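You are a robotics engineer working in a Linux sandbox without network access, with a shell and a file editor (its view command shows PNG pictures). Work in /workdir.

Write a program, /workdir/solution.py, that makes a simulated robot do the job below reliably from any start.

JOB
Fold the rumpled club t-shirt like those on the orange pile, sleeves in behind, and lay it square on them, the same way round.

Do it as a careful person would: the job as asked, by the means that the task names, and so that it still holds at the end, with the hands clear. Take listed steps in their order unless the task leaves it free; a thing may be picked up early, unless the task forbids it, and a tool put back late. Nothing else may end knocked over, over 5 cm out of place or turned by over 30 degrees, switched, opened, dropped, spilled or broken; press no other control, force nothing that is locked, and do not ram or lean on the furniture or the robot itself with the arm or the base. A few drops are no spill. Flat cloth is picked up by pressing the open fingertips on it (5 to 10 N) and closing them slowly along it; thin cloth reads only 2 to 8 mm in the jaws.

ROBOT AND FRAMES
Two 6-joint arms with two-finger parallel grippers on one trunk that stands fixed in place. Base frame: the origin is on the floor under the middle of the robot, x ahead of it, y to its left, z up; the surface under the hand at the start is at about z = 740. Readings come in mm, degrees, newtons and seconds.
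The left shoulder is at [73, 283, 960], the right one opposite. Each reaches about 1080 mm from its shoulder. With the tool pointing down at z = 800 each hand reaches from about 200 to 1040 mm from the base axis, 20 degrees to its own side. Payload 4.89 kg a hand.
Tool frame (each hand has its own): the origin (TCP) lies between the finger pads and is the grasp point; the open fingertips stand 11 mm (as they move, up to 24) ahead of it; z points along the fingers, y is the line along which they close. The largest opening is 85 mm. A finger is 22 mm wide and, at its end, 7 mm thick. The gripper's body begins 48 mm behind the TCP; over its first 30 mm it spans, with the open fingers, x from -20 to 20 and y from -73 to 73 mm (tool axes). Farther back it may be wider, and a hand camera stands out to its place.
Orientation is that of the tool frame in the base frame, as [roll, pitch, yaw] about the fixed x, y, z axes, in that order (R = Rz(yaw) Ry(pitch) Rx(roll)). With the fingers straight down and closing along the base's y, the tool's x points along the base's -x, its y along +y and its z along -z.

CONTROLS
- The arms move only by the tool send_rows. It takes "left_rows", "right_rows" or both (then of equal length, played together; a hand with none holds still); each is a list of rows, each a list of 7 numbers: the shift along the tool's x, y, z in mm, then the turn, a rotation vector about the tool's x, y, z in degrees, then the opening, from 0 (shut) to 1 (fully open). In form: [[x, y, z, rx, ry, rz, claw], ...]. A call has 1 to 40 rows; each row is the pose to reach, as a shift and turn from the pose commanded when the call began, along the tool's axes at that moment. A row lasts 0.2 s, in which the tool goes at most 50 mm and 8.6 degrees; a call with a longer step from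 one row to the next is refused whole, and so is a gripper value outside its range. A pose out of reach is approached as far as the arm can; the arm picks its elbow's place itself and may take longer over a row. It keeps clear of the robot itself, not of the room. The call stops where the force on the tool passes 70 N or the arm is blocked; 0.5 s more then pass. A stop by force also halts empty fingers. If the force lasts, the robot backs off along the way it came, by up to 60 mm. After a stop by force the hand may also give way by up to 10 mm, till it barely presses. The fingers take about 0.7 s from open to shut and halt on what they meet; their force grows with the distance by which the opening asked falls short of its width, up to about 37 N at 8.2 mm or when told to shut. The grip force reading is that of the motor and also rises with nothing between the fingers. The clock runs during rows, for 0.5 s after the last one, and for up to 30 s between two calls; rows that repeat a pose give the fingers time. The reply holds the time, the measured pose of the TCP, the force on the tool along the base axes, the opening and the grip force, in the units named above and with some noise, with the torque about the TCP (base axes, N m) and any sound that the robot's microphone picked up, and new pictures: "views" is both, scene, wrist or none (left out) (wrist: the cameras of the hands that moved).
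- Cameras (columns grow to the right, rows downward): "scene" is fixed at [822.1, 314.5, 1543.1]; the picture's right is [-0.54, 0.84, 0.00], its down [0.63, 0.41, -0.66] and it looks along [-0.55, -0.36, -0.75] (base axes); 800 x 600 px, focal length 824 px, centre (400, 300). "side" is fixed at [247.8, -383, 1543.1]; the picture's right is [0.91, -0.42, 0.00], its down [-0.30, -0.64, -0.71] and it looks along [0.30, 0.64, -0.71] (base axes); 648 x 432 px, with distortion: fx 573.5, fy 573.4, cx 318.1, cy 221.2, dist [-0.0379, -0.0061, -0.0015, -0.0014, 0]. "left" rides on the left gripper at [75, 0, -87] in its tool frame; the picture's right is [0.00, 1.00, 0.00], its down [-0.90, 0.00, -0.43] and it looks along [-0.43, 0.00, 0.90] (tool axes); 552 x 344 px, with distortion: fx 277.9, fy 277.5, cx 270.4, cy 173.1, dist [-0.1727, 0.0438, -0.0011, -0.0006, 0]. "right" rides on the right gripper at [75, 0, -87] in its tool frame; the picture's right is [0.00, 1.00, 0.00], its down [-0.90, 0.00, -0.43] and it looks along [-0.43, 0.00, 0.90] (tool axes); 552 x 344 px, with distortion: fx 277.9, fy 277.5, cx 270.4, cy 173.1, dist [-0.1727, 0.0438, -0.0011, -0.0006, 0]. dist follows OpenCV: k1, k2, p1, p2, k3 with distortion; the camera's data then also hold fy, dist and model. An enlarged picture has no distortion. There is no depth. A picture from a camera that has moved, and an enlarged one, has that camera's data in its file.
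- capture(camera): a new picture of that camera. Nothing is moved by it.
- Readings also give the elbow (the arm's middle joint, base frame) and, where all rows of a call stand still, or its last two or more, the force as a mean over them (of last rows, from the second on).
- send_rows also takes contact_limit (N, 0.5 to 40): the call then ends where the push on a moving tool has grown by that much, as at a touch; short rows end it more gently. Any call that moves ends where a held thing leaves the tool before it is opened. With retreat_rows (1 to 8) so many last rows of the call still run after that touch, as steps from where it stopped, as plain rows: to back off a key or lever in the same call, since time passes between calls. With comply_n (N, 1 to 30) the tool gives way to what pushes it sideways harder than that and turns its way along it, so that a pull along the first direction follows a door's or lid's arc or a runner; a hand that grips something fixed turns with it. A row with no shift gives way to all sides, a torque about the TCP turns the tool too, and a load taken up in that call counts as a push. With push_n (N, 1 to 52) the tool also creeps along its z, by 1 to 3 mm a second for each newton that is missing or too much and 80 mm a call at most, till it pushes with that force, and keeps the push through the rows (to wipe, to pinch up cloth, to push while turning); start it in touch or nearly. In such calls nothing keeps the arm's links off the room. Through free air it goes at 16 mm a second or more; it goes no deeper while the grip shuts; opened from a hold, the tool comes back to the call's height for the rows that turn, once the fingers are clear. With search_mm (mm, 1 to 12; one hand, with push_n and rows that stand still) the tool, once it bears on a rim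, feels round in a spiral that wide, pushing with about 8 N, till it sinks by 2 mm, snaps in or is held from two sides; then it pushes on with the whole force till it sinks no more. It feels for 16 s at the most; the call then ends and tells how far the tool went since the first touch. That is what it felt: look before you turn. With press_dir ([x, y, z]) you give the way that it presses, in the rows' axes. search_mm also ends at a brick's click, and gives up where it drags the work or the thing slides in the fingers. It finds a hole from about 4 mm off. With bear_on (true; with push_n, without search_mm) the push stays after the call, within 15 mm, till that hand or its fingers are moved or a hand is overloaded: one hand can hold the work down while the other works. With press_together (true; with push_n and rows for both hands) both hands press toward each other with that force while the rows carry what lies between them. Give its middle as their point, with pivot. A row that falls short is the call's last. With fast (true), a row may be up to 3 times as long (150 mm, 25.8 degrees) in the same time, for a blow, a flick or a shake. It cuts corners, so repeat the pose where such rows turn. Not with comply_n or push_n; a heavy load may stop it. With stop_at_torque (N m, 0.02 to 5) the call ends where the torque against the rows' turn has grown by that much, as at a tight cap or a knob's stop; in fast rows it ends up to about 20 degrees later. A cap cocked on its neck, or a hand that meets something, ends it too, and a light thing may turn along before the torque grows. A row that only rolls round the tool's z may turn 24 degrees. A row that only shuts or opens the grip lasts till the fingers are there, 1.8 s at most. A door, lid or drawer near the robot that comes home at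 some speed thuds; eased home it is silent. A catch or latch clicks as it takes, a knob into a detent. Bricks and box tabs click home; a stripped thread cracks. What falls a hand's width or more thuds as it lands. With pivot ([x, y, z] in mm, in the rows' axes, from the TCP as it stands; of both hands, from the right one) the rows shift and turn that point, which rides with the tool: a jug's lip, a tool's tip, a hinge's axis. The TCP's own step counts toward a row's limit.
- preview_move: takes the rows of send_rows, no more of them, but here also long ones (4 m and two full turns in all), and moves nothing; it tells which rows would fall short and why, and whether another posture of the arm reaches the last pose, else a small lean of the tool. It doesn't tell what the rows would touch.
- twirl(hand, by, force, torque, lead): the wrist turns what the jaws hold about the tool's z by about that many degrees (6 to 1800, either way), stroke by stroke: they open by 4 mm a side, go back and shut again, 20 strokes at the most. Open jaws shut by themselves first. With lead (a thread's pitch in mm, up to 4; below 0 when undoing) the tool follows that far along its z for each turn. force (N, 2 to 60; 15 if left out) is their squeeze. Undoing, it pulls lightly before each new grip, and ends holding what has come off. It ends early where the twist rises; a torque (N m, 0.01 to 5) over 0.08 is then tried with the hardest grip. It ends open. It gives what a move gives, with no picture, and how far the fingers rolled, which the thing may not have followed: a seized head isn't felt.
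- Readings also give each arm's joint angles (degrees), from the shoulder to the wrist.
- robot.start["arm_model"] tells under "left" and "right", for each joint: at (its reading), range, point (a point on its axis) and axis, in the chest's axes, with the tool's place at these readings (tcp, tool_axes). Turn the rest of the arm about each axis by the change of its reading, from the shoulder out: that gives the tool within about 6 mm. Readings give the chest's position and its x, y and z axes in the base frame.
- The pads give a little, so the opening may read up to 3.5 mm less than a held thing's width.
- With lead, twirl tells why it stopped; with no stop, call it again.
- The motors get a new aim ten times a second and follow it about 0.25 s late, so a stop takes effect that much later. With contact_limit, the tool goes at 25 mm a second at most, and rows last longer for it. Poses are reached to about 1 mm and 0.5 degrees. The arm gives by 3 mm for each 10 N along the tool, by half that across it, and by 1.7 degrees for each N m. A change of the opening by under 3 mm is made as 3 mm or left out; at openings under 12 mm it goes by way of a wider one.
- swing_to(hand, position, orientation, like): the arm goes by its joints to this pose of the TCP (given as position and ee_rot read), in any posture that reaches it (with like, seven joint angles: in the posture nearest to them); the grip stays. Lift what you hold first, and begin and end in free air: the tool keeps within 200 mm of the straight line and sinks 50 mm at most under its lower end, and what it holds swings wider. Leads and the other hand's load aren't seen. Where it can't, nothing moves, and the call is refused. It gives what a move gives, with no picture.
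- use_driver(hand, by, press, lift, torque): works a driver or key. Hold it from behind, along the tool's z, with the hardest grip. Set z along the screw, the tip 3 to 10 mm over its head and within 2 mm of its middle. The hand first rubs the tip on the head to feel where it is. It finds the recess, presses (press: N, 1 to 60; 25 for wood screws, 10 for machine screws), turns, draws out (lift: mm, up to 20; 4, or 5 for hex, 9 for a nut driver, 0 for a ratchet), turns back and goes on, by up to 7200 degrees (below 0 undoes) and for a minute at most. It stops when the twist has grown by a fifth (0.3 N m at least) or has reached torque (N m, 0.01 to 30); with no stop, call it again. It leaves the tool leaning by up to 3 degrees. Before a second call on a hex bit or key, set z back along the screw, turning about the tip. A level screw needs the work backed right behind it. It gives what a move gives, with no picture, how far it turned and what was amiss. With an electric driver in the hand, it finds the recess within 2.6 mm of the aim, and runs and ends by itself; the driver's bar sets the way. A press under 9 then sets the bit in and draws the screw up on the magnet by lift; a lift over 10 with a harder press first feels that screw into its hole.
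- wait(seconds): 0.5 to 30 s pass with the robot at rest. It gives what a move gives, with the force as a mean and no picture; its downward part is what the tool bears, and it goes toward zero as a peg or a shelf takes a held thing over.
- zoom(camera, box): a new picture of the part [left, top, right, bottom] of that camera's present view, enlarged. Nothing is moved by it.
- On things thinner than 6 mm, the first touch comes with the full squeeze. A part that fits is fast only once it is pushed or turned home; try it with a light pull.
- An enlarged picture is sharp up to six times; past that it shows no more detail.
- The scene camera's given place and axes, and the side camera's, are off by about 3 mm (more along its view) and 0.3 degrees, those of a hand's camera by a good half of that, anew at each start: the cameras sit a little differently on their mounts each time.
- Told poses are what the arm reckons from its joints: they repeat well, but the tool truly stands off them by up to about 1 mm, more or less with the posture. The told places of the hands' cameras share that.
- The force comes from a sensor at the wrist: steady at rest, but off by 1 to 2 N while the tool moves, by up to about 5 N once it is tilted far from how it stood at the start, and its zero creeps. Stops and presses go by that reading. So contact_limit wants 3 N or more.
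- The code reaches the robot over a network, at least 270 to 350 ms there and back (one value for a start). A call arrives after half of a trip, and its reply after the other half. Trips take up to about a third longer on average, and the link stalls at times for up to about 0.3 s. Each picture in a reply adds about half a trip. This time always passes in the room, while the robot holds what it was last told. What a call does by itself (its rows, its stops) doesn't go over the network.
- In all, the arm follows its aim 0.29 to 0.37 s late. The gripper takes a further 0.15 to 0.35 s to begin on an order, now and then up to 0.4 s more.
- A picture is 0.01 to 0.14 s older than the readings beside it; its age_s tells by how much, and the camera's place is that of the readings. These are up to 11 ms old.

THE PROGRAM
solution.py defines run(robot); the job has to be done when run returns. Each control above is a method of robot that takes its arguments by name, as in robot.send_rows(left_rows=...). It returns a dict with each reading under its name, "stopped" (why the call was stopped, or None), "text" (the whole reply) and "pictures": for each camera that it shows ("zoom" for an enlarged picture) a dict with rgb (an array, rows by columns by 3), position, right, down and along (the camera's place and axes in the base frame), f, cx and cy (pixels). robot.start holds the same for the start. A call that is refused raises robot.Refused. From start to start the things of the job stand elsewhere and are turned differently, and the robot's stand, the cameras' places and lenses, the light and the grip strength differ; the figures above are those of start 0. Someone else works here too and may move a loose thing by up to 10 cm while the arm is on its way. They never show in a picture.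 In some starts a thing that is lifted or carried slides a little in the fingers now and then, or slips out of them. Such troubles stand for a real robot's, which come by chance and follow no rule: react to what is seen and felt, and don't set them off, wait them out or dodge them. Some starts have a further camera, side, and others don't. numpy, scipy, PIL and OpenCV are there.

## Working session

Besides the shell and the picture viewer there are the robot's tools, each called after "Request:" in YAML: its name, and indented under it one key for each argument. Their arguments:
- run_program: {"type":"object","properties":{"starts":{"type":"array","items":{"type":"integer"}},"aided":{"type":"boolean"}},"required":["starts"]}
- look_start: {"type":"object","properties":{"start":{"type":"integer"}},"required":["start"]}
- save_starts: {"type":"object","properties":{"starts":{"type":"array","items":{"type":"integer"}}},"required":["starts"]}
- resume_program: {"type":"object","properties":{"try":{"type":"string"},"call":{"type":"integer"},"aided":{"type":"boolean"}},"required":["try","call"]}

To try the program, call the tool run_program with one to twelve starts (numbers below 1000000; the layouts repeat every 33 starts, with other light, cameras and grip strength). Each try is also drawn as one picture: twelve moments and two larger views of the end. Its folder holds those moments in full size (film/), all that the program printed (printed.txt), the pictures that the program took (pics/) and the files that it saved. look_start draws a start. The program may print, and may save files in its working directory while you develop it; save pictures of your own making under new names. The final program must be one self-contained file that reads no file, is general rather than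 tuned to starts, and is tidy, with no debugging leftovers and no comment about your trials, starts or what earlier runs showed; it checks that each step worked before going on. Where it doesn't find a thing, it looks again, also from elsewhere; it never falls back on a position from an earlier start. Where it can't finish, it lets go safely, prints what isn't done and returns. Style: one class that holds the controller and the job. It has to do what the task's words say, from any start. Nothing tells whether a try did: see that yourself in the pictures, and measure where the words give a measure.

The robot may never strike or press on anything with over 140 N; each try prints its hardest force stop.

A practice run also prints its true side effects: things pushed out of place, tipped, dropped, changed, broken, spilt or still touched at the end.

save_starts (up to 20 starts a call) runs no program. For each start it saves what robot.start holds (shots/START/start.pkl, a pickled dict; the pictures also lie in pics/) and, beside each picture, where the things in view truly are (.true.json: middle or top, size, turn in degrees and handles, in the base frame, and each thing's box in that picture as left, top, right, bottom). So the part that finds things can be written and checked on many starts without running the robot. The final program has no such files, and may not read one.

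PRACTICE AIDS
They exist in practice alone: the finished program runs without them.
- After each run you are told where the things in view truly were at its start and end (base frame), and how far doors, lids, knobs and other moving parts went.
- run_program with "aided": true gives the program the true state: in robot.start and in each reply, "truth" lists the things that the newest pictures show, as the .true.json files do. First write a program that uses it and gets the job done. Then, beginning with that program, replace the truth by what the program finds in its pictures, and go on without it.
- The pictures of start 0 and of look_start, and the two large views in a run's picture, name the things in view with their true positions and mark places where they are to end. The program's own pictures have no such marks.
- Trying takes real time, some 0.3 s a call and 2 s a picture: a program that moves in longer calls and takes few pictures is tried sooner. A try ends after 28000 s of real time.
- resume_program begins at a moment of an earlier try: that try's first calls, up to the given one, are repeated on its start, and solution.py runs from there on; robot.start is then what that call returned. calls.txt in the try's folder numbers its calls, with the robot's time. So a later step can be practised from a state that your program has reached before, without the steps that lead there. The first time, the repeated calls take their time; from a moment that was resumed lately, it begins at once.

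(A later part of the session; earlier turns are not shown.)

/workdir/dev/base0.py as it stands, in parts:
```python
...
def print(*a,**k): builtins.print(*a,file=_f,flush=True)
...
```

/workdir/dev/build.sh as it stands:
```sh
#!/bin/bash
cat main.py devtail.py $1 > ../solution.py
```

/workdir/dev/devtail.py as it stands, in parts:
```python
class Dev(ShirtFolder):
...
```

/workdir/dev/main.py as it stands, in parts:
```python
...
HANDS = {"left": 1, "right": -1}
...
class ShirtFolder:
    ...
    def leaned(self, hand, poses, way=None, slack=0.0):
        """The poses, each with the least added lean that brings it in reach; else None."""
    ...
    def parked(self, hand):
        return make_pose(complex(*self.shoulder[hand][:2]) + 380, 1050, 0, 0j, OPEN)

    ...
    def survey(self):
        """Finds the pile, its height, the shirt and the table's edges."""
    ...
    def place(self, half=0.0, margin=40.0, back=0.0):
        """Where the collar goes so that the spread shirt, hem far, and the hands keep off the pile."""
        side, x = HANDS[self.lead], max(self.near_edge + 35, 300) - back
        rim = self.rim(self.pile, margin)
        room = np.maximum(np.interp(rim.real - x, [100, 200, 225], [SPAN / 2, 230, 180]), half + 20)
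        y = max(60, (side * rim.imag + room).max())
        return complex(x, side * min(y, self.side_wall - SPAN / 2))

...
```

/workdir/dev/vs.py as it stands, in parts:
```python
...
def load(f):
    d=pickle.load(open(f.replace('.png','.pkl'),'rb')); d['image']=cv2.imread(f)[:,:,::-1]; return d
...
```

```bash
cd /workdir/dev; sed -n 192,250p ../runs/027_start32/calls.txt | tr '\n' ';'; echo; python3 -c "
import json;d=json.load(open('layouts.json'));print(d['24'],d['31'],d['15'],d['18'])"; ls ../runs/027_start32/pics | tail -150 | grep json | tr '\n' ' '; python3 - <<'E'
import json,glob,re,os,numpy as np
fs=sorted(glob.glob('/workdir/runs/027_start32/pics/*zoom*.json'),key=lambda f:int(re.match(r'\d+',os.path.basename(f)).group()))
for f in fs:
    d=json.load(open(f))
    if d['f']<330: print(os.path.basename(f),np.round(d['position']),np.round(d['along'],2),np.round(d['right'],2))
E
```

```text
192 232.4 s send_rows;193 232.8 s preview_move;194 239.4 s send_rows;195 239.7 s preview_move;196 243.7 s send_rows;197 245.6 s send_rows;198 245.9 s preview_move;199 247.4 s send_rows;200 249.2 s send_rows;201 249.6 s preview_move;202 251.2 s send_rows;203 251.5 s preview_move;204 256.6 s send_rows;205 256.9 s zoom;206 257.4 s zoom;207 257.9 s zoom;208 258.4 s zoom;209 258.9 s zoom;210 259.4 s zoom;211 259.9 s preview_move;212 262.4 s send_rows;213 262.8 s zoom;214 263.3 s preview_move;215 265.5 s send_rows;216 265.8 s zoom;217 266.3 s preview_move;218 268.5 s send_rows;219 268.8 s zoom;220 269.3 s preview_move;221 271.1 s send_rows;222 271.4 s zoom;223 273.4 s send_rows;224 273.9 s preview_move;225 275.9 s send_rows;226 276.2 s preview_move;227 277.6 s send_rows;228 277.9 s zoom;229 278.4 s zoom;230 278.9 s zoom;231 279.4 s zoom;232 279.9 s zoom;233 280.3 s zoom;234 280.9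 s preview_move;235 282.4 s send_rows;236 282.8 s zoom;237 283.3 s preview_move;238 285.4 s send_rows;239 285.7 s zoom;240 286.2 s preview_move;241 288.4 s send_rows;242 288.8 s zoom;243 289.3 s preview_move;244 292.0 s send_rows;245 292.4 s zoom;246 294.4 s send_rows;247 294.7 s preview_move;248 297.5 s send_rows;249 297.9 s preview_move;250 300.0 s send_rows;
{'near': 210.0, 'left': 846.0, 'far': 930.0, 'pile': [535, -96], 'yaw': -118, 'heap': [510, 255]} {'near': 351.0, 'left': 746.0, 'far': 1074.0, 'pile': [554, -277], 'yaw': -76, 'heap': [681, 86]} {'near': 196, 'left': 896, 'pile': [696.0, -17.0], 'yaw': -66.0, 'heap': [771.0, 313.0], 'key': [455.8, 469.4, 1063.9]} {'near': 352, 'left': 996, 'pile': [704.0, 29.0], 'yaw': -66.0, 'heap': [640.0, 340.0], 'key': [494.9, 547.7, 1087.2]}
242_zoom.json 245_zoom.json 248_zoom.json 251_zoom.json 254_zoom.json 261_zoom.json 262_zoom.json 263_zoom.json 264_zoom.json 265_zoom.json 266_zoom.json 269_zoom.json 272_zoom.json 276_zoom.json 279_zoom.json 285_zoom.json 286_zoom.json 287_zoom.json 288_zoom.json 289_zoom.json 290_zoom.json 294_zoom.json 297_zoom.json 300_zoom.json 303_zoom.json 309_zoom.json 310_zoom.json 312_zoom.json 313_zoom.json 314_zoom.json 315_zoom.json 318_zoom.json 321_zoom.json 324_zoom.json 327_zoom.json 334_zoom.json 335_zoom.json 336_zoom.json 337_zoom.json 338_zoom.json 339_zoom.json 342_zoom.json 345_zoom.json 348_zoom.json 351_zoom.json 358_zoom.json 359_zoom.json 360_zoom.json 361_zoom.json 362_zoom.json 363_zoom.json 366_zoom.json 369_zoom.json 372_zoom.json 376_zoom.json 382_zoom.json 383_zoom.json 384_zoom.json 385_zoom.json 386_zoom.json 387_zoom.json 390_zoom.json 393_zoom.json 396_zoom.json 400_zoom.json 406_zoom.json 407_zoom.json 408_zoom.json 409_zoom.json 410_zoom.json 411_zoom.json 414_zoom.json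 417_zoom.json 421_zoom.json 424_zoom.json 005_zoom.json [ 453.  260. 1402.] [ 0.2   0.   -0.98] [0. 1. 0.]
006_zoom.json [ 454. -259. 1401.] [ 0.2  -0.   -0.98] [ 0.  1. -0.]
009_zoom.json [ 332. -461. 1256.] [ 0.19  0.01 -0.98] [0.   1.   0.01]
017_zoom.json [ 472. -460. 1255.] [ 0.2  -0.01 -0.98] [ 0.    1.   -0.01]
023_zoom.json [ 472. -460. 1255.] [ 0.2  -0.01 -0.98] [ 0.    1.   -0.01]
031_zoom.json [ 447.   16. 1400.] [ 0.21  0.   -0.98] [0. 1. 0.]
034_zoom.json [ 527.   37. 1361.] [ 0.31  0.   -0.95] [0. 1. 0.]
038_zoom.json [ 472. -470. 1256.] [ 0.2   0.   -0.98] [0. 1. 0.]
043_zoom.json [ 458.   14. 1389.] [ 0.24 -0.   -0.97] [0. 1. 0.]
044_zoom.json [ 458.   14. 1389.] [ 0.24 -0.   -0.97] [0. 1. 0.]
077_zoom.json [ 471. -468. 1254.] [ 0.2  -0.   -0.98] [ 0.01  1.   -0.  ]
082_zoom.json [ 489.   58. 1390.] [ 0.2   0.   -0.98] [0. 1. 0.]
085_zoom.json [ 543.  126. 1388.] [ 0.25 -0.01 -0.97] [-0.    1.   -0.01]
087_zoom.json [ 543.  126. 1388.] [ 0.25 -0.01 -0.97] [-0.    1.   -0.01]
121_zoom.json [ 471. -470. 1255.] [ 0.2   0.   -0.98] [0. 1. 0.]
126_zoom.json [ 511.   83. 1392.] [ 0.21  0.   -0.98] [0.01 1.   0.01]
127_zoom.json [ 511.   83. 1392.] [ 0.21  0.   -0.98] [0.01 1.   0.01]
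151_zoom.json [ 475. -471. 1256.] [ 0.2   0.   -0.98] [-0.  1.  0.]
157_zoom.json [ 524.   99. 1391.] [ 0.22 -0.   -0.97] [ 0.  1. -0.]
158_zoom.json [ 524.   99. 1391.] [ 0.22 -0.   -0.97] [ 0.  1. -0.]
180_zoom.json [ 471. -469. 1257.] [ 0.21 -0.   -0.98] [ 0.  1. -0.]
185_zoom.json [ 534.  127. 1391.] [ 0.21 -0.   -0.98] [ 0.  1. -0.]
186_zoom.json [ 534.  127. 1391.] [ 0.21 -0.   -0.98] [ 0.  1. -0.]
205_zoom.json [ 470. -470. 1254.] [ 0.21  0.   -0.98] [0.01 1.   0.  ]
210_zoom.json [ 572.  163. 1385.] [ 0.32  0.   -0.95] [-0.  1.  0.]
211_zoom.json [ 572.  163. 1385.] [ 0.32  0.   -0.95] [-0.  1.  0.]
236_zoom.json [ 473. -469. 1255.] [ 0.2  -0.   -0.98] [ 0.  1. -0.]
242_zoom.json [ 575.  164. 1384.] [ 0.32 -0.   -0.95] [ 0.  1. -0.]
245_zoom.json [ 514.   98. 1391.] [ 0.22 -0.   -0.98] [-0.  1. -0.]
248_zoom.json [ 528.  310. 1392.] [ 0.2   0.   -0.98] [0.01 1.   0.  ]
251_zoom.json [ 494.   50. 1390.] [ 0.24  0.   -0.97] [0. 1. 0.]
254_zoom.json [ 590.  198. 1382.] [ 0.37 -0.01 -0.93] [ 0.    1.   -0.01]
261_zoom.json [ 472. -471. 1256.] [ 0.2  -0.   -0.98] [ 0.  1. -0.]
266_zoom.json [ 590.  196. 1382.] [ 0.37  0.   -0.93] [-0.01  1.    0.  ]
269_zoom.json [ 514.   97. 1391.] [ 0.22 -0.   -0.98] [0. 1. 0.]
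272_zoom.json [ 529.  310. 1392.] [ 0.2  -0.   -0.98] [ 0.  1. -0.]
276_zoom.json [ 492.   51. 1390.] [ 0.24 -0.   -0.97] [0. 1. 0.]
279_zoom.json [ 590.  195. 1381.] [ 0.38 -0.   -0.93] [ 0.01  1.   -0.  ]
285_zoom.json [ 472. -470. 1257.] [ 0.2  -0.   -0.98] [ 0.  1. -0.]
290_zoom.json [ 590.  196. 1382.] [ 0.38 -0.   -0.93] [-0.  1. -0.]
294_zoom.json [ 514.   97. 1391.] [ 0.21  0.   -0.98] [-0.  1.  0.]
297_zoom.json [ 528.  310. 1392.] [ 0.2  -0.   -0.98] [0.01 1.   0.  ]
300_zoom.json [ 494.   50. 1390.] [ 0.24 -0.   -0.97] [ 0.  1. -0.]
303_zoom.json [ 591.  197. 1381.] [ 0.37 -0.   -0.93] [ 0.  1. -0.]
309_zoom.json [ 472. -471. 1256.] [ 0.21  0.   -0.98] [0. 1. 0.]
315_zoom.json [ 590.  196. 1381.] [ 0.37  0.   -0.93] [0.   1.   0.01]
318_zoom.json [ 515.   97. 1391.] [ 0.22 -0.   -0.98] [-0.  1. -0.]
321_zoom.json [ 527.  308. 1391.] [ 0.2   0.   -0.98] [-0.  1.  0.]
324_zoom.json [ 493.   51. 1391.] [ 0.24 -0.   -0.97] [0.01 1.   0.  ]
327_zoom.json [ 590.  197. 1381.] [ 0.37 -0.01 -0.93] [ 0.    1.   -0.01]
334_zoom.json [ 472. -470. 1256.] [ 0.21 -0.   -0.98] [ 0.  1. -0.]
339_zoom.json [ 590.  197. 1382.] [ 0.37 -0.   -0.93] [ 0.  1. -0.]
342_zoom.json [ 515.   97. 1391.] [ 0.21  0.   -0.98] [0. 1. 0.]
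345_zoom.json [ 528.  310. 1392.] [ 0.2  -0.   -0.98] [ 0.01  1.   -0.  ]
348_zoom.json [ 495.   50. 1390.] [ 0.24  0.   -0.97] [-0.  1.  0.]
351_zoom.json [ 590.  196. 1382.] [ 0.38  0.   -0.93] [-0.  1.  0.]
358_zoom.json [ 472. -471. 1256.] [ 0.2   0.   -0.98] [0. 1. 0.]
363_zoom.json [ 589.  196. 1381.] [ 0.38 -0.   -0.92] [-0.  1. -0.]
366_zoom.json [ 516.   98. 1392.] [ 0.21 -0.   -0.98] [ 0.01  1.   -0.  ]
369_zoom.json [ 527.  310. 1392.] [ 0.2   0.   -0.98] [0.01 1.   0.  ]
372_zoom.json [ 495.   50. 1390.] [ 0.24  0.   -0.97] [-0.  1.  0.]
376_zoom.json [ 590.  196. 1382.] [ 0.38 -0.   -0.93] [ 0.  1. -0.]
382_zoom.json [ 472. -471. 1256.] [ 0.2   0.   -0.98] [-0.  1.  0.]
387_zoom.json [ 590.  196. 1380.] [ 0.38  0.   -0.93] [0. 1. 0.]
390_zoom.json [ 515.   97. 1391.] [ 0.22  0.   -0.98] [0. 1. 0.]
393_zoom.json [ 527.  309. 1391.] [ 0.2  -0.   -0.98] [ 0.  1. -0.]
396_zoom.json [ 494.   50. 1389.] [ 0.25  0.   -0.97] [0. 1. 0.]
400_zoom.json [ 591.  197. 1383.] [ 0.37  0.   -0.93] [0. 1. 0.]
406_zoom.json [ 472. -471. 1256.] [ 0.2   0.   -0.98] [-0.  1.  0.]
411_zoom.json [ 590.  196. 1381.] [ 0.37  0.   -0.93] [0. 1. 0.]
414_zoom.json [ 515.   98. 1391.] [ 0.22 -0.   -0.98] [ 0.  1. -0.]
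417_zoom.json [ 527.  308. 1392.] [ 0.2   0.   -0.98] [0. 1. 0.]
421_zoom.json [ 493.   50. 1390.] [ 0.24 -0.   -0.97] [ 0.  1. -0.]
424_zoom.json [ 591.  196. 1381.] [ 0.37 -0.   -0.93] [0. 1. 0.]
```

View /workdir/runs/027_start32/film.png

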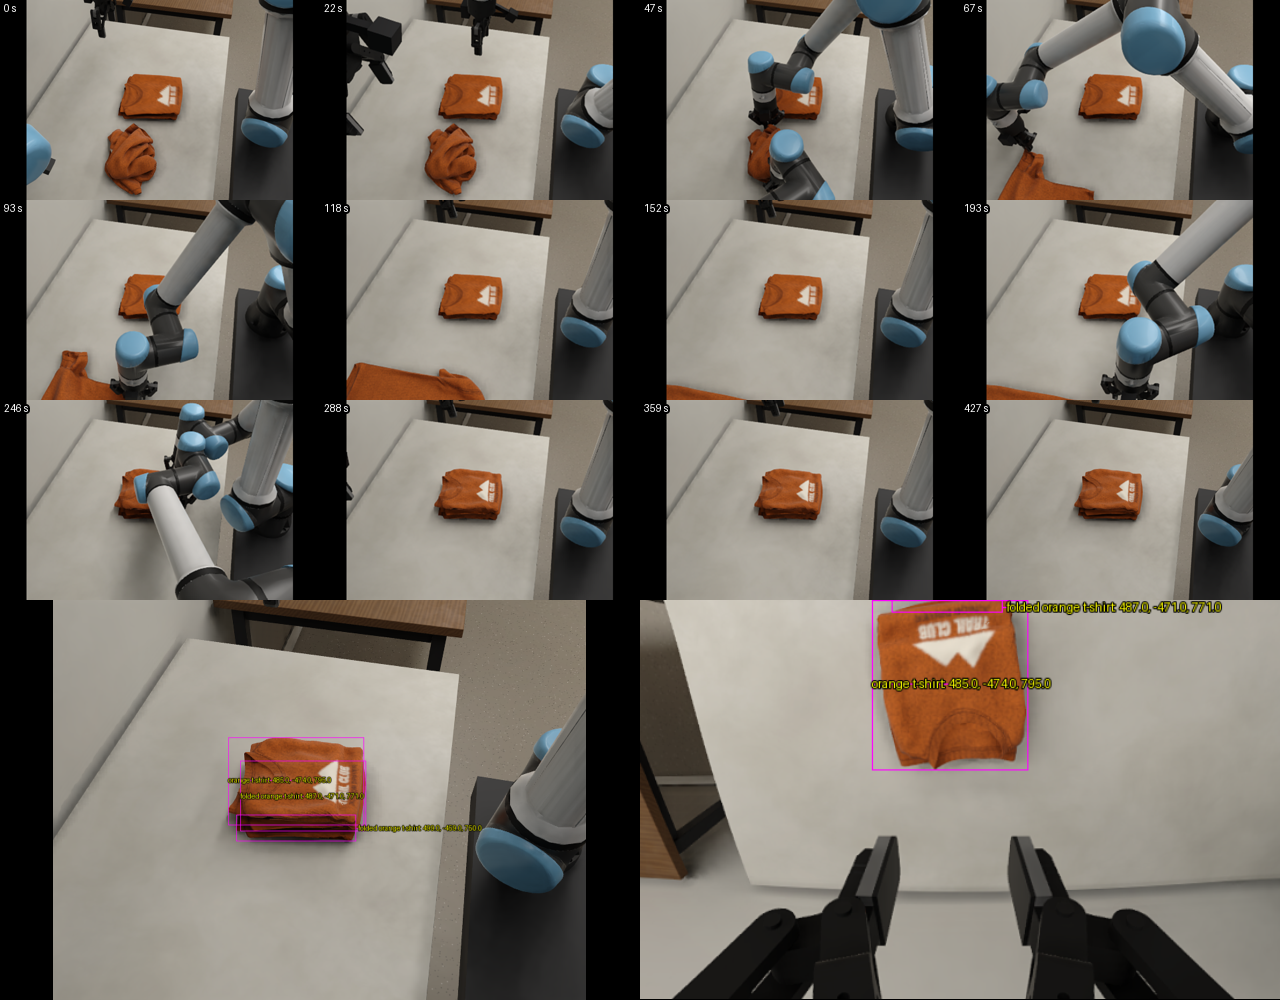

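```bash
cd /workdir/dev; cat > x5.py <<'E'


def run(robot):
    d = Dev(robot)
    d.survey()
    print(d.near_edge, d.side_wall, d.far_wall, d.shoulder, d.lead, d.pile_top, d.place())
    for h in HANDS:
        print(h, d.parked(h), d.leaned(h, d.parked(h)), d.leaned(h, d.parked(h), slack=10))
E
./build.sh x5.py; python3 - <<'E'
import pickle,numpy as np
s=pickle.load(open('/workdir/shots/32/start.pkl','rb'))
print(s['chest position'],[s['arm_model'][h]['point'][0] for h in ('left','right')])
for k in range(32):
    s=pickle.load(open(f'/workdir/shots/{k}/start.pkl','rb'))
    print(k,s['chest position'],[np.round(s['arm_model'][h]['point'][0]) for h in ('left','right')])
E
```

```text
[-0.1, -0.2, 959.8] [[60.0, 420.0, 0.0], [60.0, -420.0, 0.0]]
0 [-0.0, 0.0, 959.9] [array([ 60., 420.,   0.]), array([  60., -420.,    0.])]
1 [-0.0, 0.0, 960.0] [array([ 60., 420.,   0.]), array([  60., -420.,    0.])]
2 [0.0, -0.0, 960.1] [array([ 60., 420.,   0.]), array([  60., -420.,    0.])]
3 [-0.0, 0.0, 960.1] [array([ 60., 420.,   0.]), array([  60., -420.,    0.])]
4 [-0.1, 0.1, 960.1] [array([ 60., 420.,   0.]), array([  60., -420.,    0.])]
5 [-0.0, 0.1, 960.0] [array([ 60., 420.,   0.]), array([  60., -420.,    0.])]
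6 [0.1, -0.2, 959.8] [array([ 60., 420.,   0.]), array([  60., -420.,    0.])]
7 [-0.2, -0.2, 960.1] [array([ 60., 420.,   0.]), array([  60., -420.,    0.])]
8 [0.2, 0.0, 960.0] [array([ 60., 420.,   0.]), array([  60., -420.,    0.])]
9 [-0.2, 0.1, 960.0] [array([ 60., 420.,   0.]), array([  60., -420.,    0.])]
10 [-0.1, 0.1, 960.0] [array([ 60., 420.,   0.]), array([  60., -420.,    0.])]
11 [-0.1, -0.1, 960.0] [array([ 60., 420.,   0.]), array([  60., -420.,    0.])]
12 [0.1, -0.2, 960.1] [array([ 60., 420.,   0.]), array([  60., -420.,    0.])]
13 [-0.1, -0.1, 959.9] [array([ 60., 420.,   0.]), array([  60., -420.,    0.])]
14 [-0.0, -0.0, 960.0] [array([ 60., 420.,   0.]), array([  60., -420.,    0.])]
15 [-0.1, -0.1, 960.0] [array([ 60., 420.,   0.]), array([  60., -420.,    0.])]
16 [-0.2, 0.0, 960.0] [array([ 60., 420.,   0.]), array([  60., -420.,    0.])]
17 [0.1, -0.1, 959.9] [array([ 60., 420.,   0.]), array([  60., -420.,    0.])]
18 [0.1, 0.0, 960.0] [array([ 60., 420.,   0.]), array([  60., -420.,    0.])]
19 [0.0, 0.0, 959.9] [array([ 60., 420.,   0.]), array([  60., -420.,    0.])]
20 [0.0, 0.1, 960.1] [array([ 60., 420.,   0.]), array([  60., -420.,    0.])]
21 [-0.0, 0.1, 960.1] [array([ 60., 420.,   0.]), array([  60., -420.,    0.])]
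22 [-0.2, -0.0, 959.8] [array([ 60., 420.,   0.]), array([  60., -420.,    0.])]
23 [-0.1, 0.0, 960.1] [array([ 60., 420.,   0.]), array([  60., -420.,    0.])]
24 [0.1, -0.0, 960.0] [array([ 60., 420.,   0.]), array([  60., -420.,    0.])]
25 [-0.1, -0.1, 960.1] [array([ 60., 420.,   0.]), array([  60., -420.,    0.])]
26 [-0.1, -0.0, 960.1] [array([ 60., 420.,   0.]), array([  60., -420.,    0.])]
27 [-0.0, -0.1, 960.0] [array([ 60., 420.,   0.]), array([  60., -420.,    0.])]
28 [0.1, -0.2, 960.1] [array([ 60., 420.,   0.]), array([  60., -420.,    0.])]
29 [-0.0, 0.0, 960.0] [array([ 60., 420.,   0.]), array([  60., -420.,    0.])]
30 [0.0, 0.1, 960.1] [array([ 60., 420.,   0.]), array([  60., -420.,    0.])]
31 [-0.1, -0.1, 960.2] [array([ 60., 420.,   0.]), array([  60., -420.,    0.])]
```

Request:
run_program:
  starts: [32]
  aided: true

```text
start 32: the program ran to its end; ended at 25 s after 30 calls; force stops 0; side effects: none; picture: runs/029_start32/film.png
truly, at the start (base frame, mm): orange t-shirt middle [498.0, -201.0, 770.0], its own corners (two of the hem, then the upper outer ends) [[427.0, -164.0, 742.0], [481.0, -227.0, 745.0], [468.0, -282.0, 741.0], [464.0, -102.0, 741.0]], the middle of its top edge [589.0, -246.0, 749.0], 18% lying open; folded orange t-shirt middle [487.0, -471.0, 771.0], turned -81.0 degrees; folded orange t-shirt middle [499.0, -459.0, 750.0], turned -84.0 degrees
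truly, at the end (base frame, mm): orange t-shirt middle [498.0, -201.0, 770.0], its own corners (two of the hem, then the upper outer ends) [[427.0, -164.0, 742.0], [481.0, -227.0, 745.0], [468.0, -282.0, 741.0], [464.0, -102.0, 741.0]], the middle of its top edge [589.0, -246.0, 749.0], 18% lying open; folded orange t-shirt middle [487.0, -471.0, 771.0], turned -81.0 degrees; folded orange t-shirt middle [499.0, -459.0, 750.0], turned -84.0 degrees
207.36239826519363 450.4837855944836 930.3623982651936 {'left': array([ 59.9, 419.8, 959.8]), 'right': array([  59.9, -420.2,  959.8])} left 774.3134447202709 (300+60j)
left [ 439.9  419.8 1050.     0.     0.     0.    85. ] None None
right [ 439.9 -420.2 1050.     0.     0.     0.    85. ] [[ 439.9 -420.2 1050.     0.     0.     0.    85. ]] [[ 439.9 -420.2 1050.     0.     0.     0.    85. ]]
```

```bash
cd /workdir/dev; cp main.py ../solution.py; cat ../runs/027_start57/printed.txt | cut -c1-250; for k in 55 58 59 62 63 165 170 174 178 182; do echo == $k; cat ../runs/027_start$k/printed.txt | cut -c1-200; done; python3 rp.py 027 57 6 320 shirt 400
```

```text
Trying again: stopped in row 1 (left hand): the force on the tool passed its limit at 70 N (the readings are from after the stop); the commanded pose is now the measured one.
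Trying again: stopped in row 9 (left hand): the force on the tool passed its limit at 70 N (the readings are from after the stop); the commanded pose is now the measured one.
Trying again: the left hand fell short.
Trying again: the right hand holds no cloth.
Trying again: stopped in row 4 (left hand): the arm was blocked (arm near the other arm); the commanded pose is now the measured one.
Trying again: stopped in row 3 (left hand): the arm was blocked (arm near the other arm); the commanded pose is now the measured one.
Trying again: there is no place in reach to lay the shirt out.
Trying again: stopped in row 4 (left hand): the arm was blocked (arm near the other arm); the commanded pose is now the measured one.
Not done: the shirt is not folded neatly on the pile (it lies there, but not as neatly as the others).
== 55
The shirt lies folded on the pile.
== 58
The shirt lies folded on the pile.
== 59
The shirt lies folded on the pile.
== 62
The shirt lies folded on the pile.
== 63
The shirt lies folded on the pile.
== 165
The shirt lies folded on the pile.
== 170
The shirt lies folded on the pile.
== 174
The shirt lies folded on the pile.
== 178
The shirt lies folded on the pile.
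== 182
The shirt lies folded on the pile.
```

View /workdir/pics/a.png

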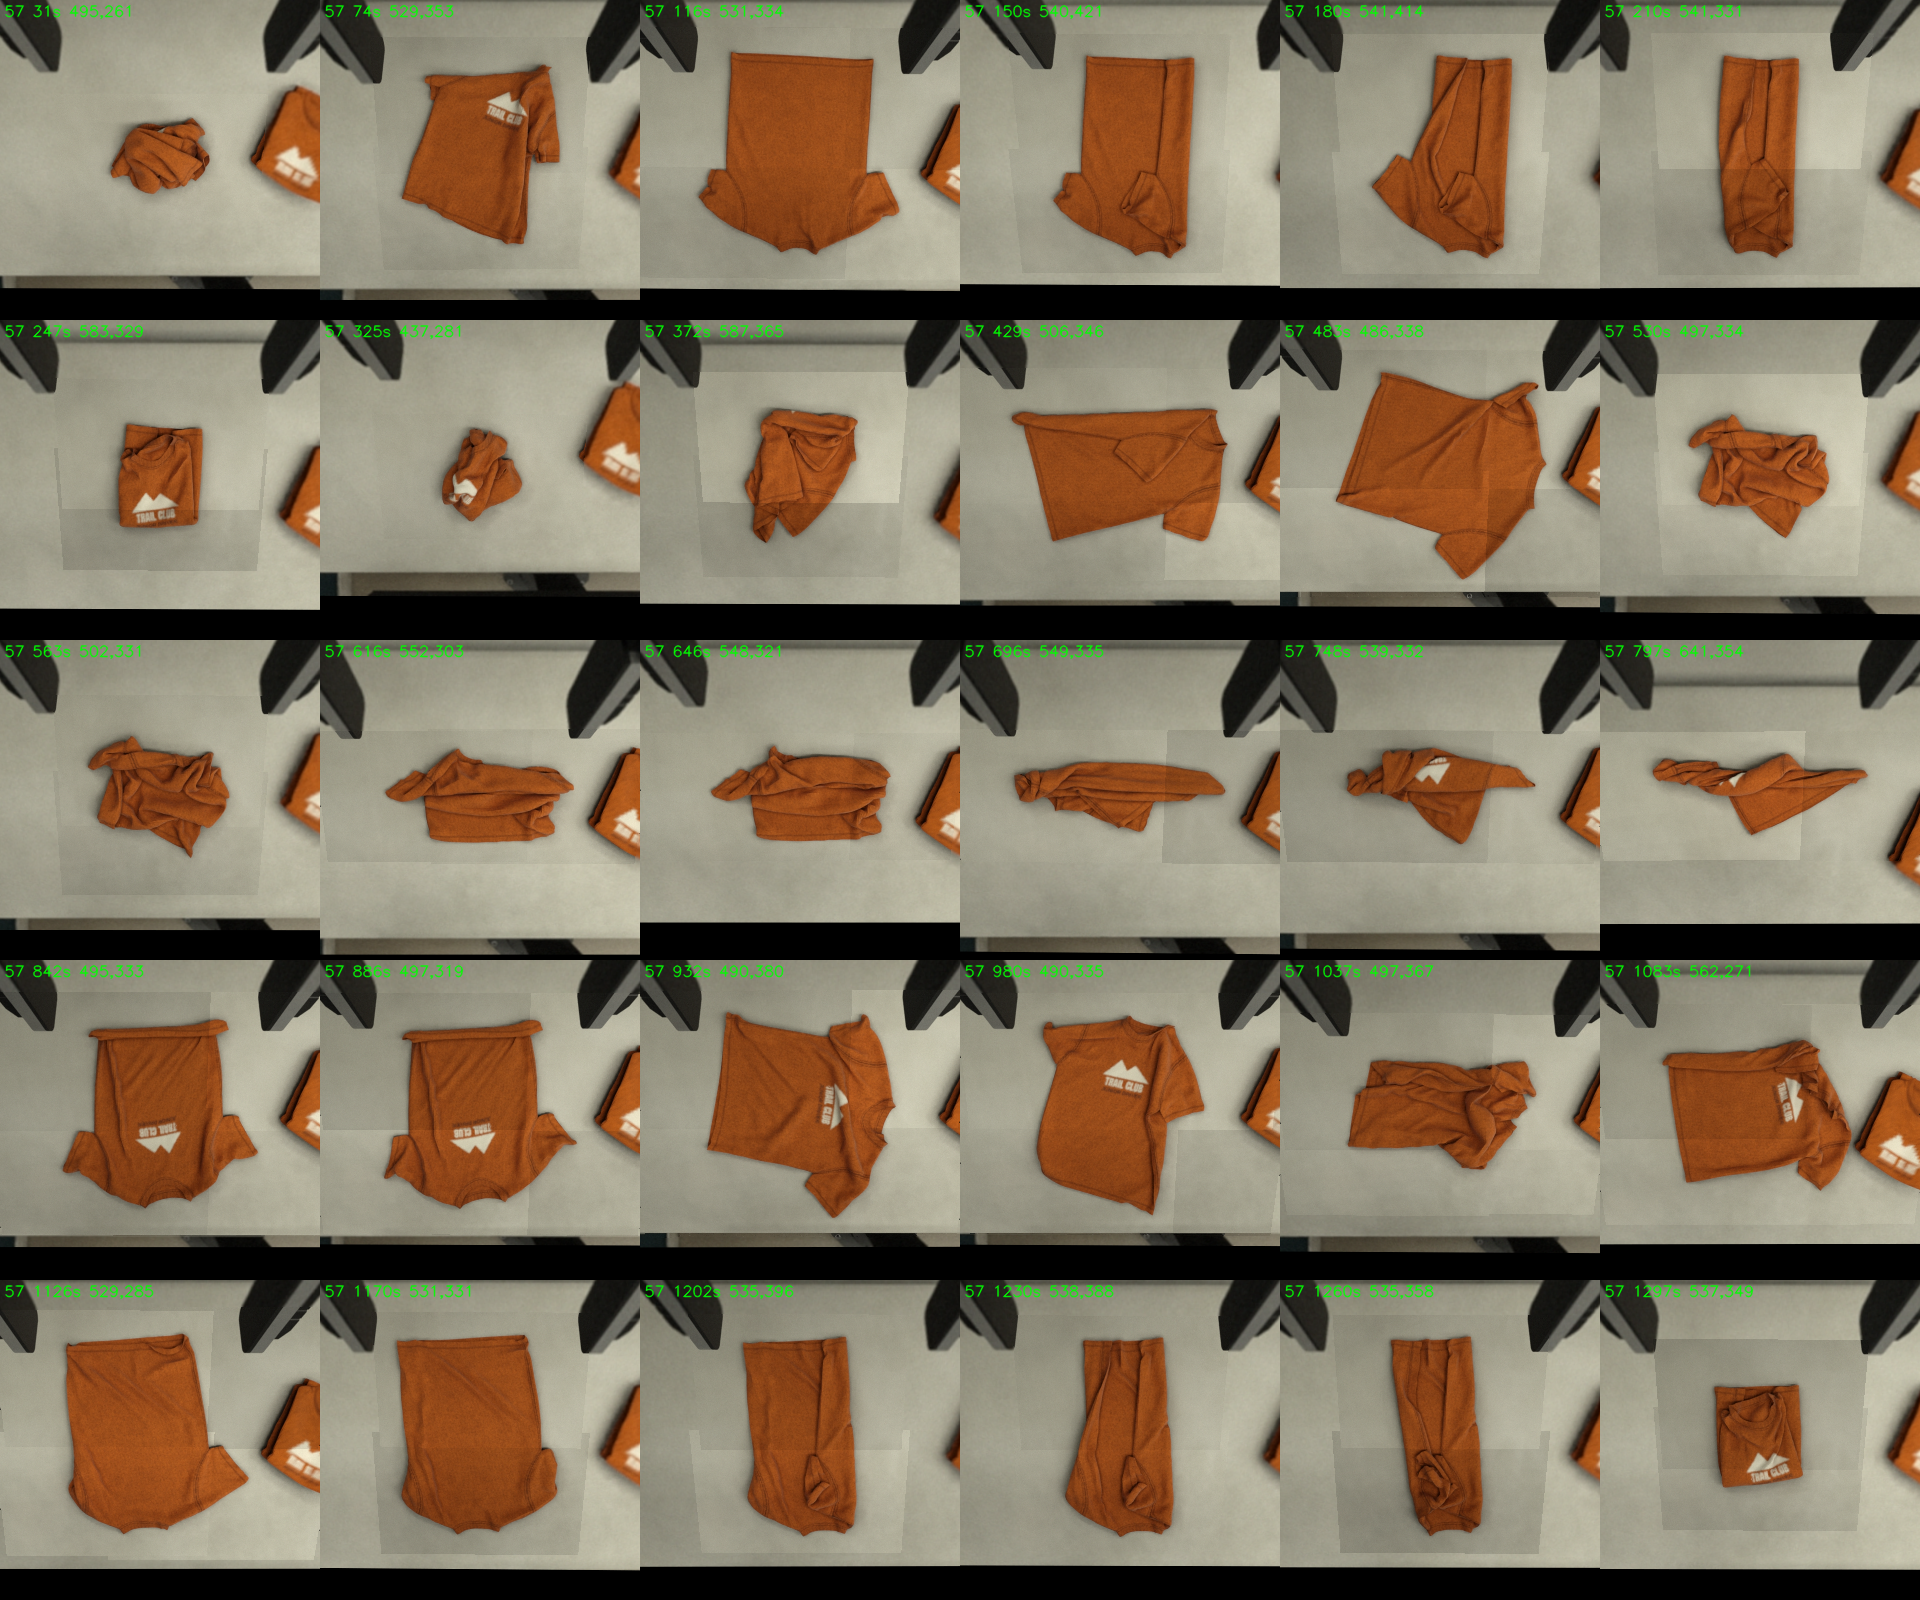

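```bash
cd /workdir/dev; python3 rp.py 027 57,178,55,59 4 450 stacks 200; cp ../pics/a.png ../pics/b.png; python3 rp.py 027 178,55,59 7 280 shirt 380; python3 t15.py 027
```

```text
027 165 strip[190, 180, 174, 173, 171] pk[187, 196, 194, 193] 194x241 END w[186, 205, 208, 208] box239x214 so4
027 170 strip[198, 189, 185, 180, 174] pk[198, 203, 202, 202] 202x228 END w[196, 212, 221, 223] box251x224 so9
027 174 strip[194, 193, 188, 182, 176] pk[197, 204, 202, 199] 202x232 END w[196, 205, 209, 211] box243x211 so4
027 178 strip[186, 188, 181, 179, 178] pk[200, 201, 196, 195] 200x236 END w[195, 203, 207, 206] box251x210 so18
         strip[194, 188, 187, 184, 184] pk[194, 202, 199, 197] 199x237 END w[195, 206, 215, 210] box243x217 so6
027 182 strip[185, 177, 177, 174, 174] pk[186, 190, 189, 190] 189x239 END w[188, 202, 205, 209] box239x209 so4
027  32 strip[188, 185, 182, 181, 179] pk[189, 194, 196, 192] 194x238
027  55 strip[48, 150, 117, 121, 122] 
         strip[185, 174, 167, 165, 165] pk[188, 194, 195, 195] 194x235 END w[184, 197, 199, 201] box242x204 so5
027  57 strip[190, 189, 180, 174, 173] pk[198, 203, 195, 192] 200x251 END w[190, 206, 207, 196] box248x215 so-1
         strip[72, 208, 202, 186, 150] 
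         strip[68, 161, 117, 100, 63] 
         strip[51, 106, 176, 123, 94] 
         strip[199, 188, 181, 176, 169]
027  58 strip[189, 176, 173, 174, 170] pk[186, 190, 195, 194] 190x231 END w[187, 204, 205, 197] box239x208 so4
027  59 strip[184, 174, 167, 163, 160] pk[187, 190, 191, 193] 191x236 END w[187, 203, 203, 198] box244x207 so5
027  62 strip[187, 182, 179, 176, 172] pk[193, 195, 195, 194] 195x236 END w[189, 204, 204, 201] box239x206 so4
027  63 strip[190, 182, 174, 169, 164] pk[191, 200, 198, 194] 198x244 END w[185, 204, 206, 199] box244x209 so6
```

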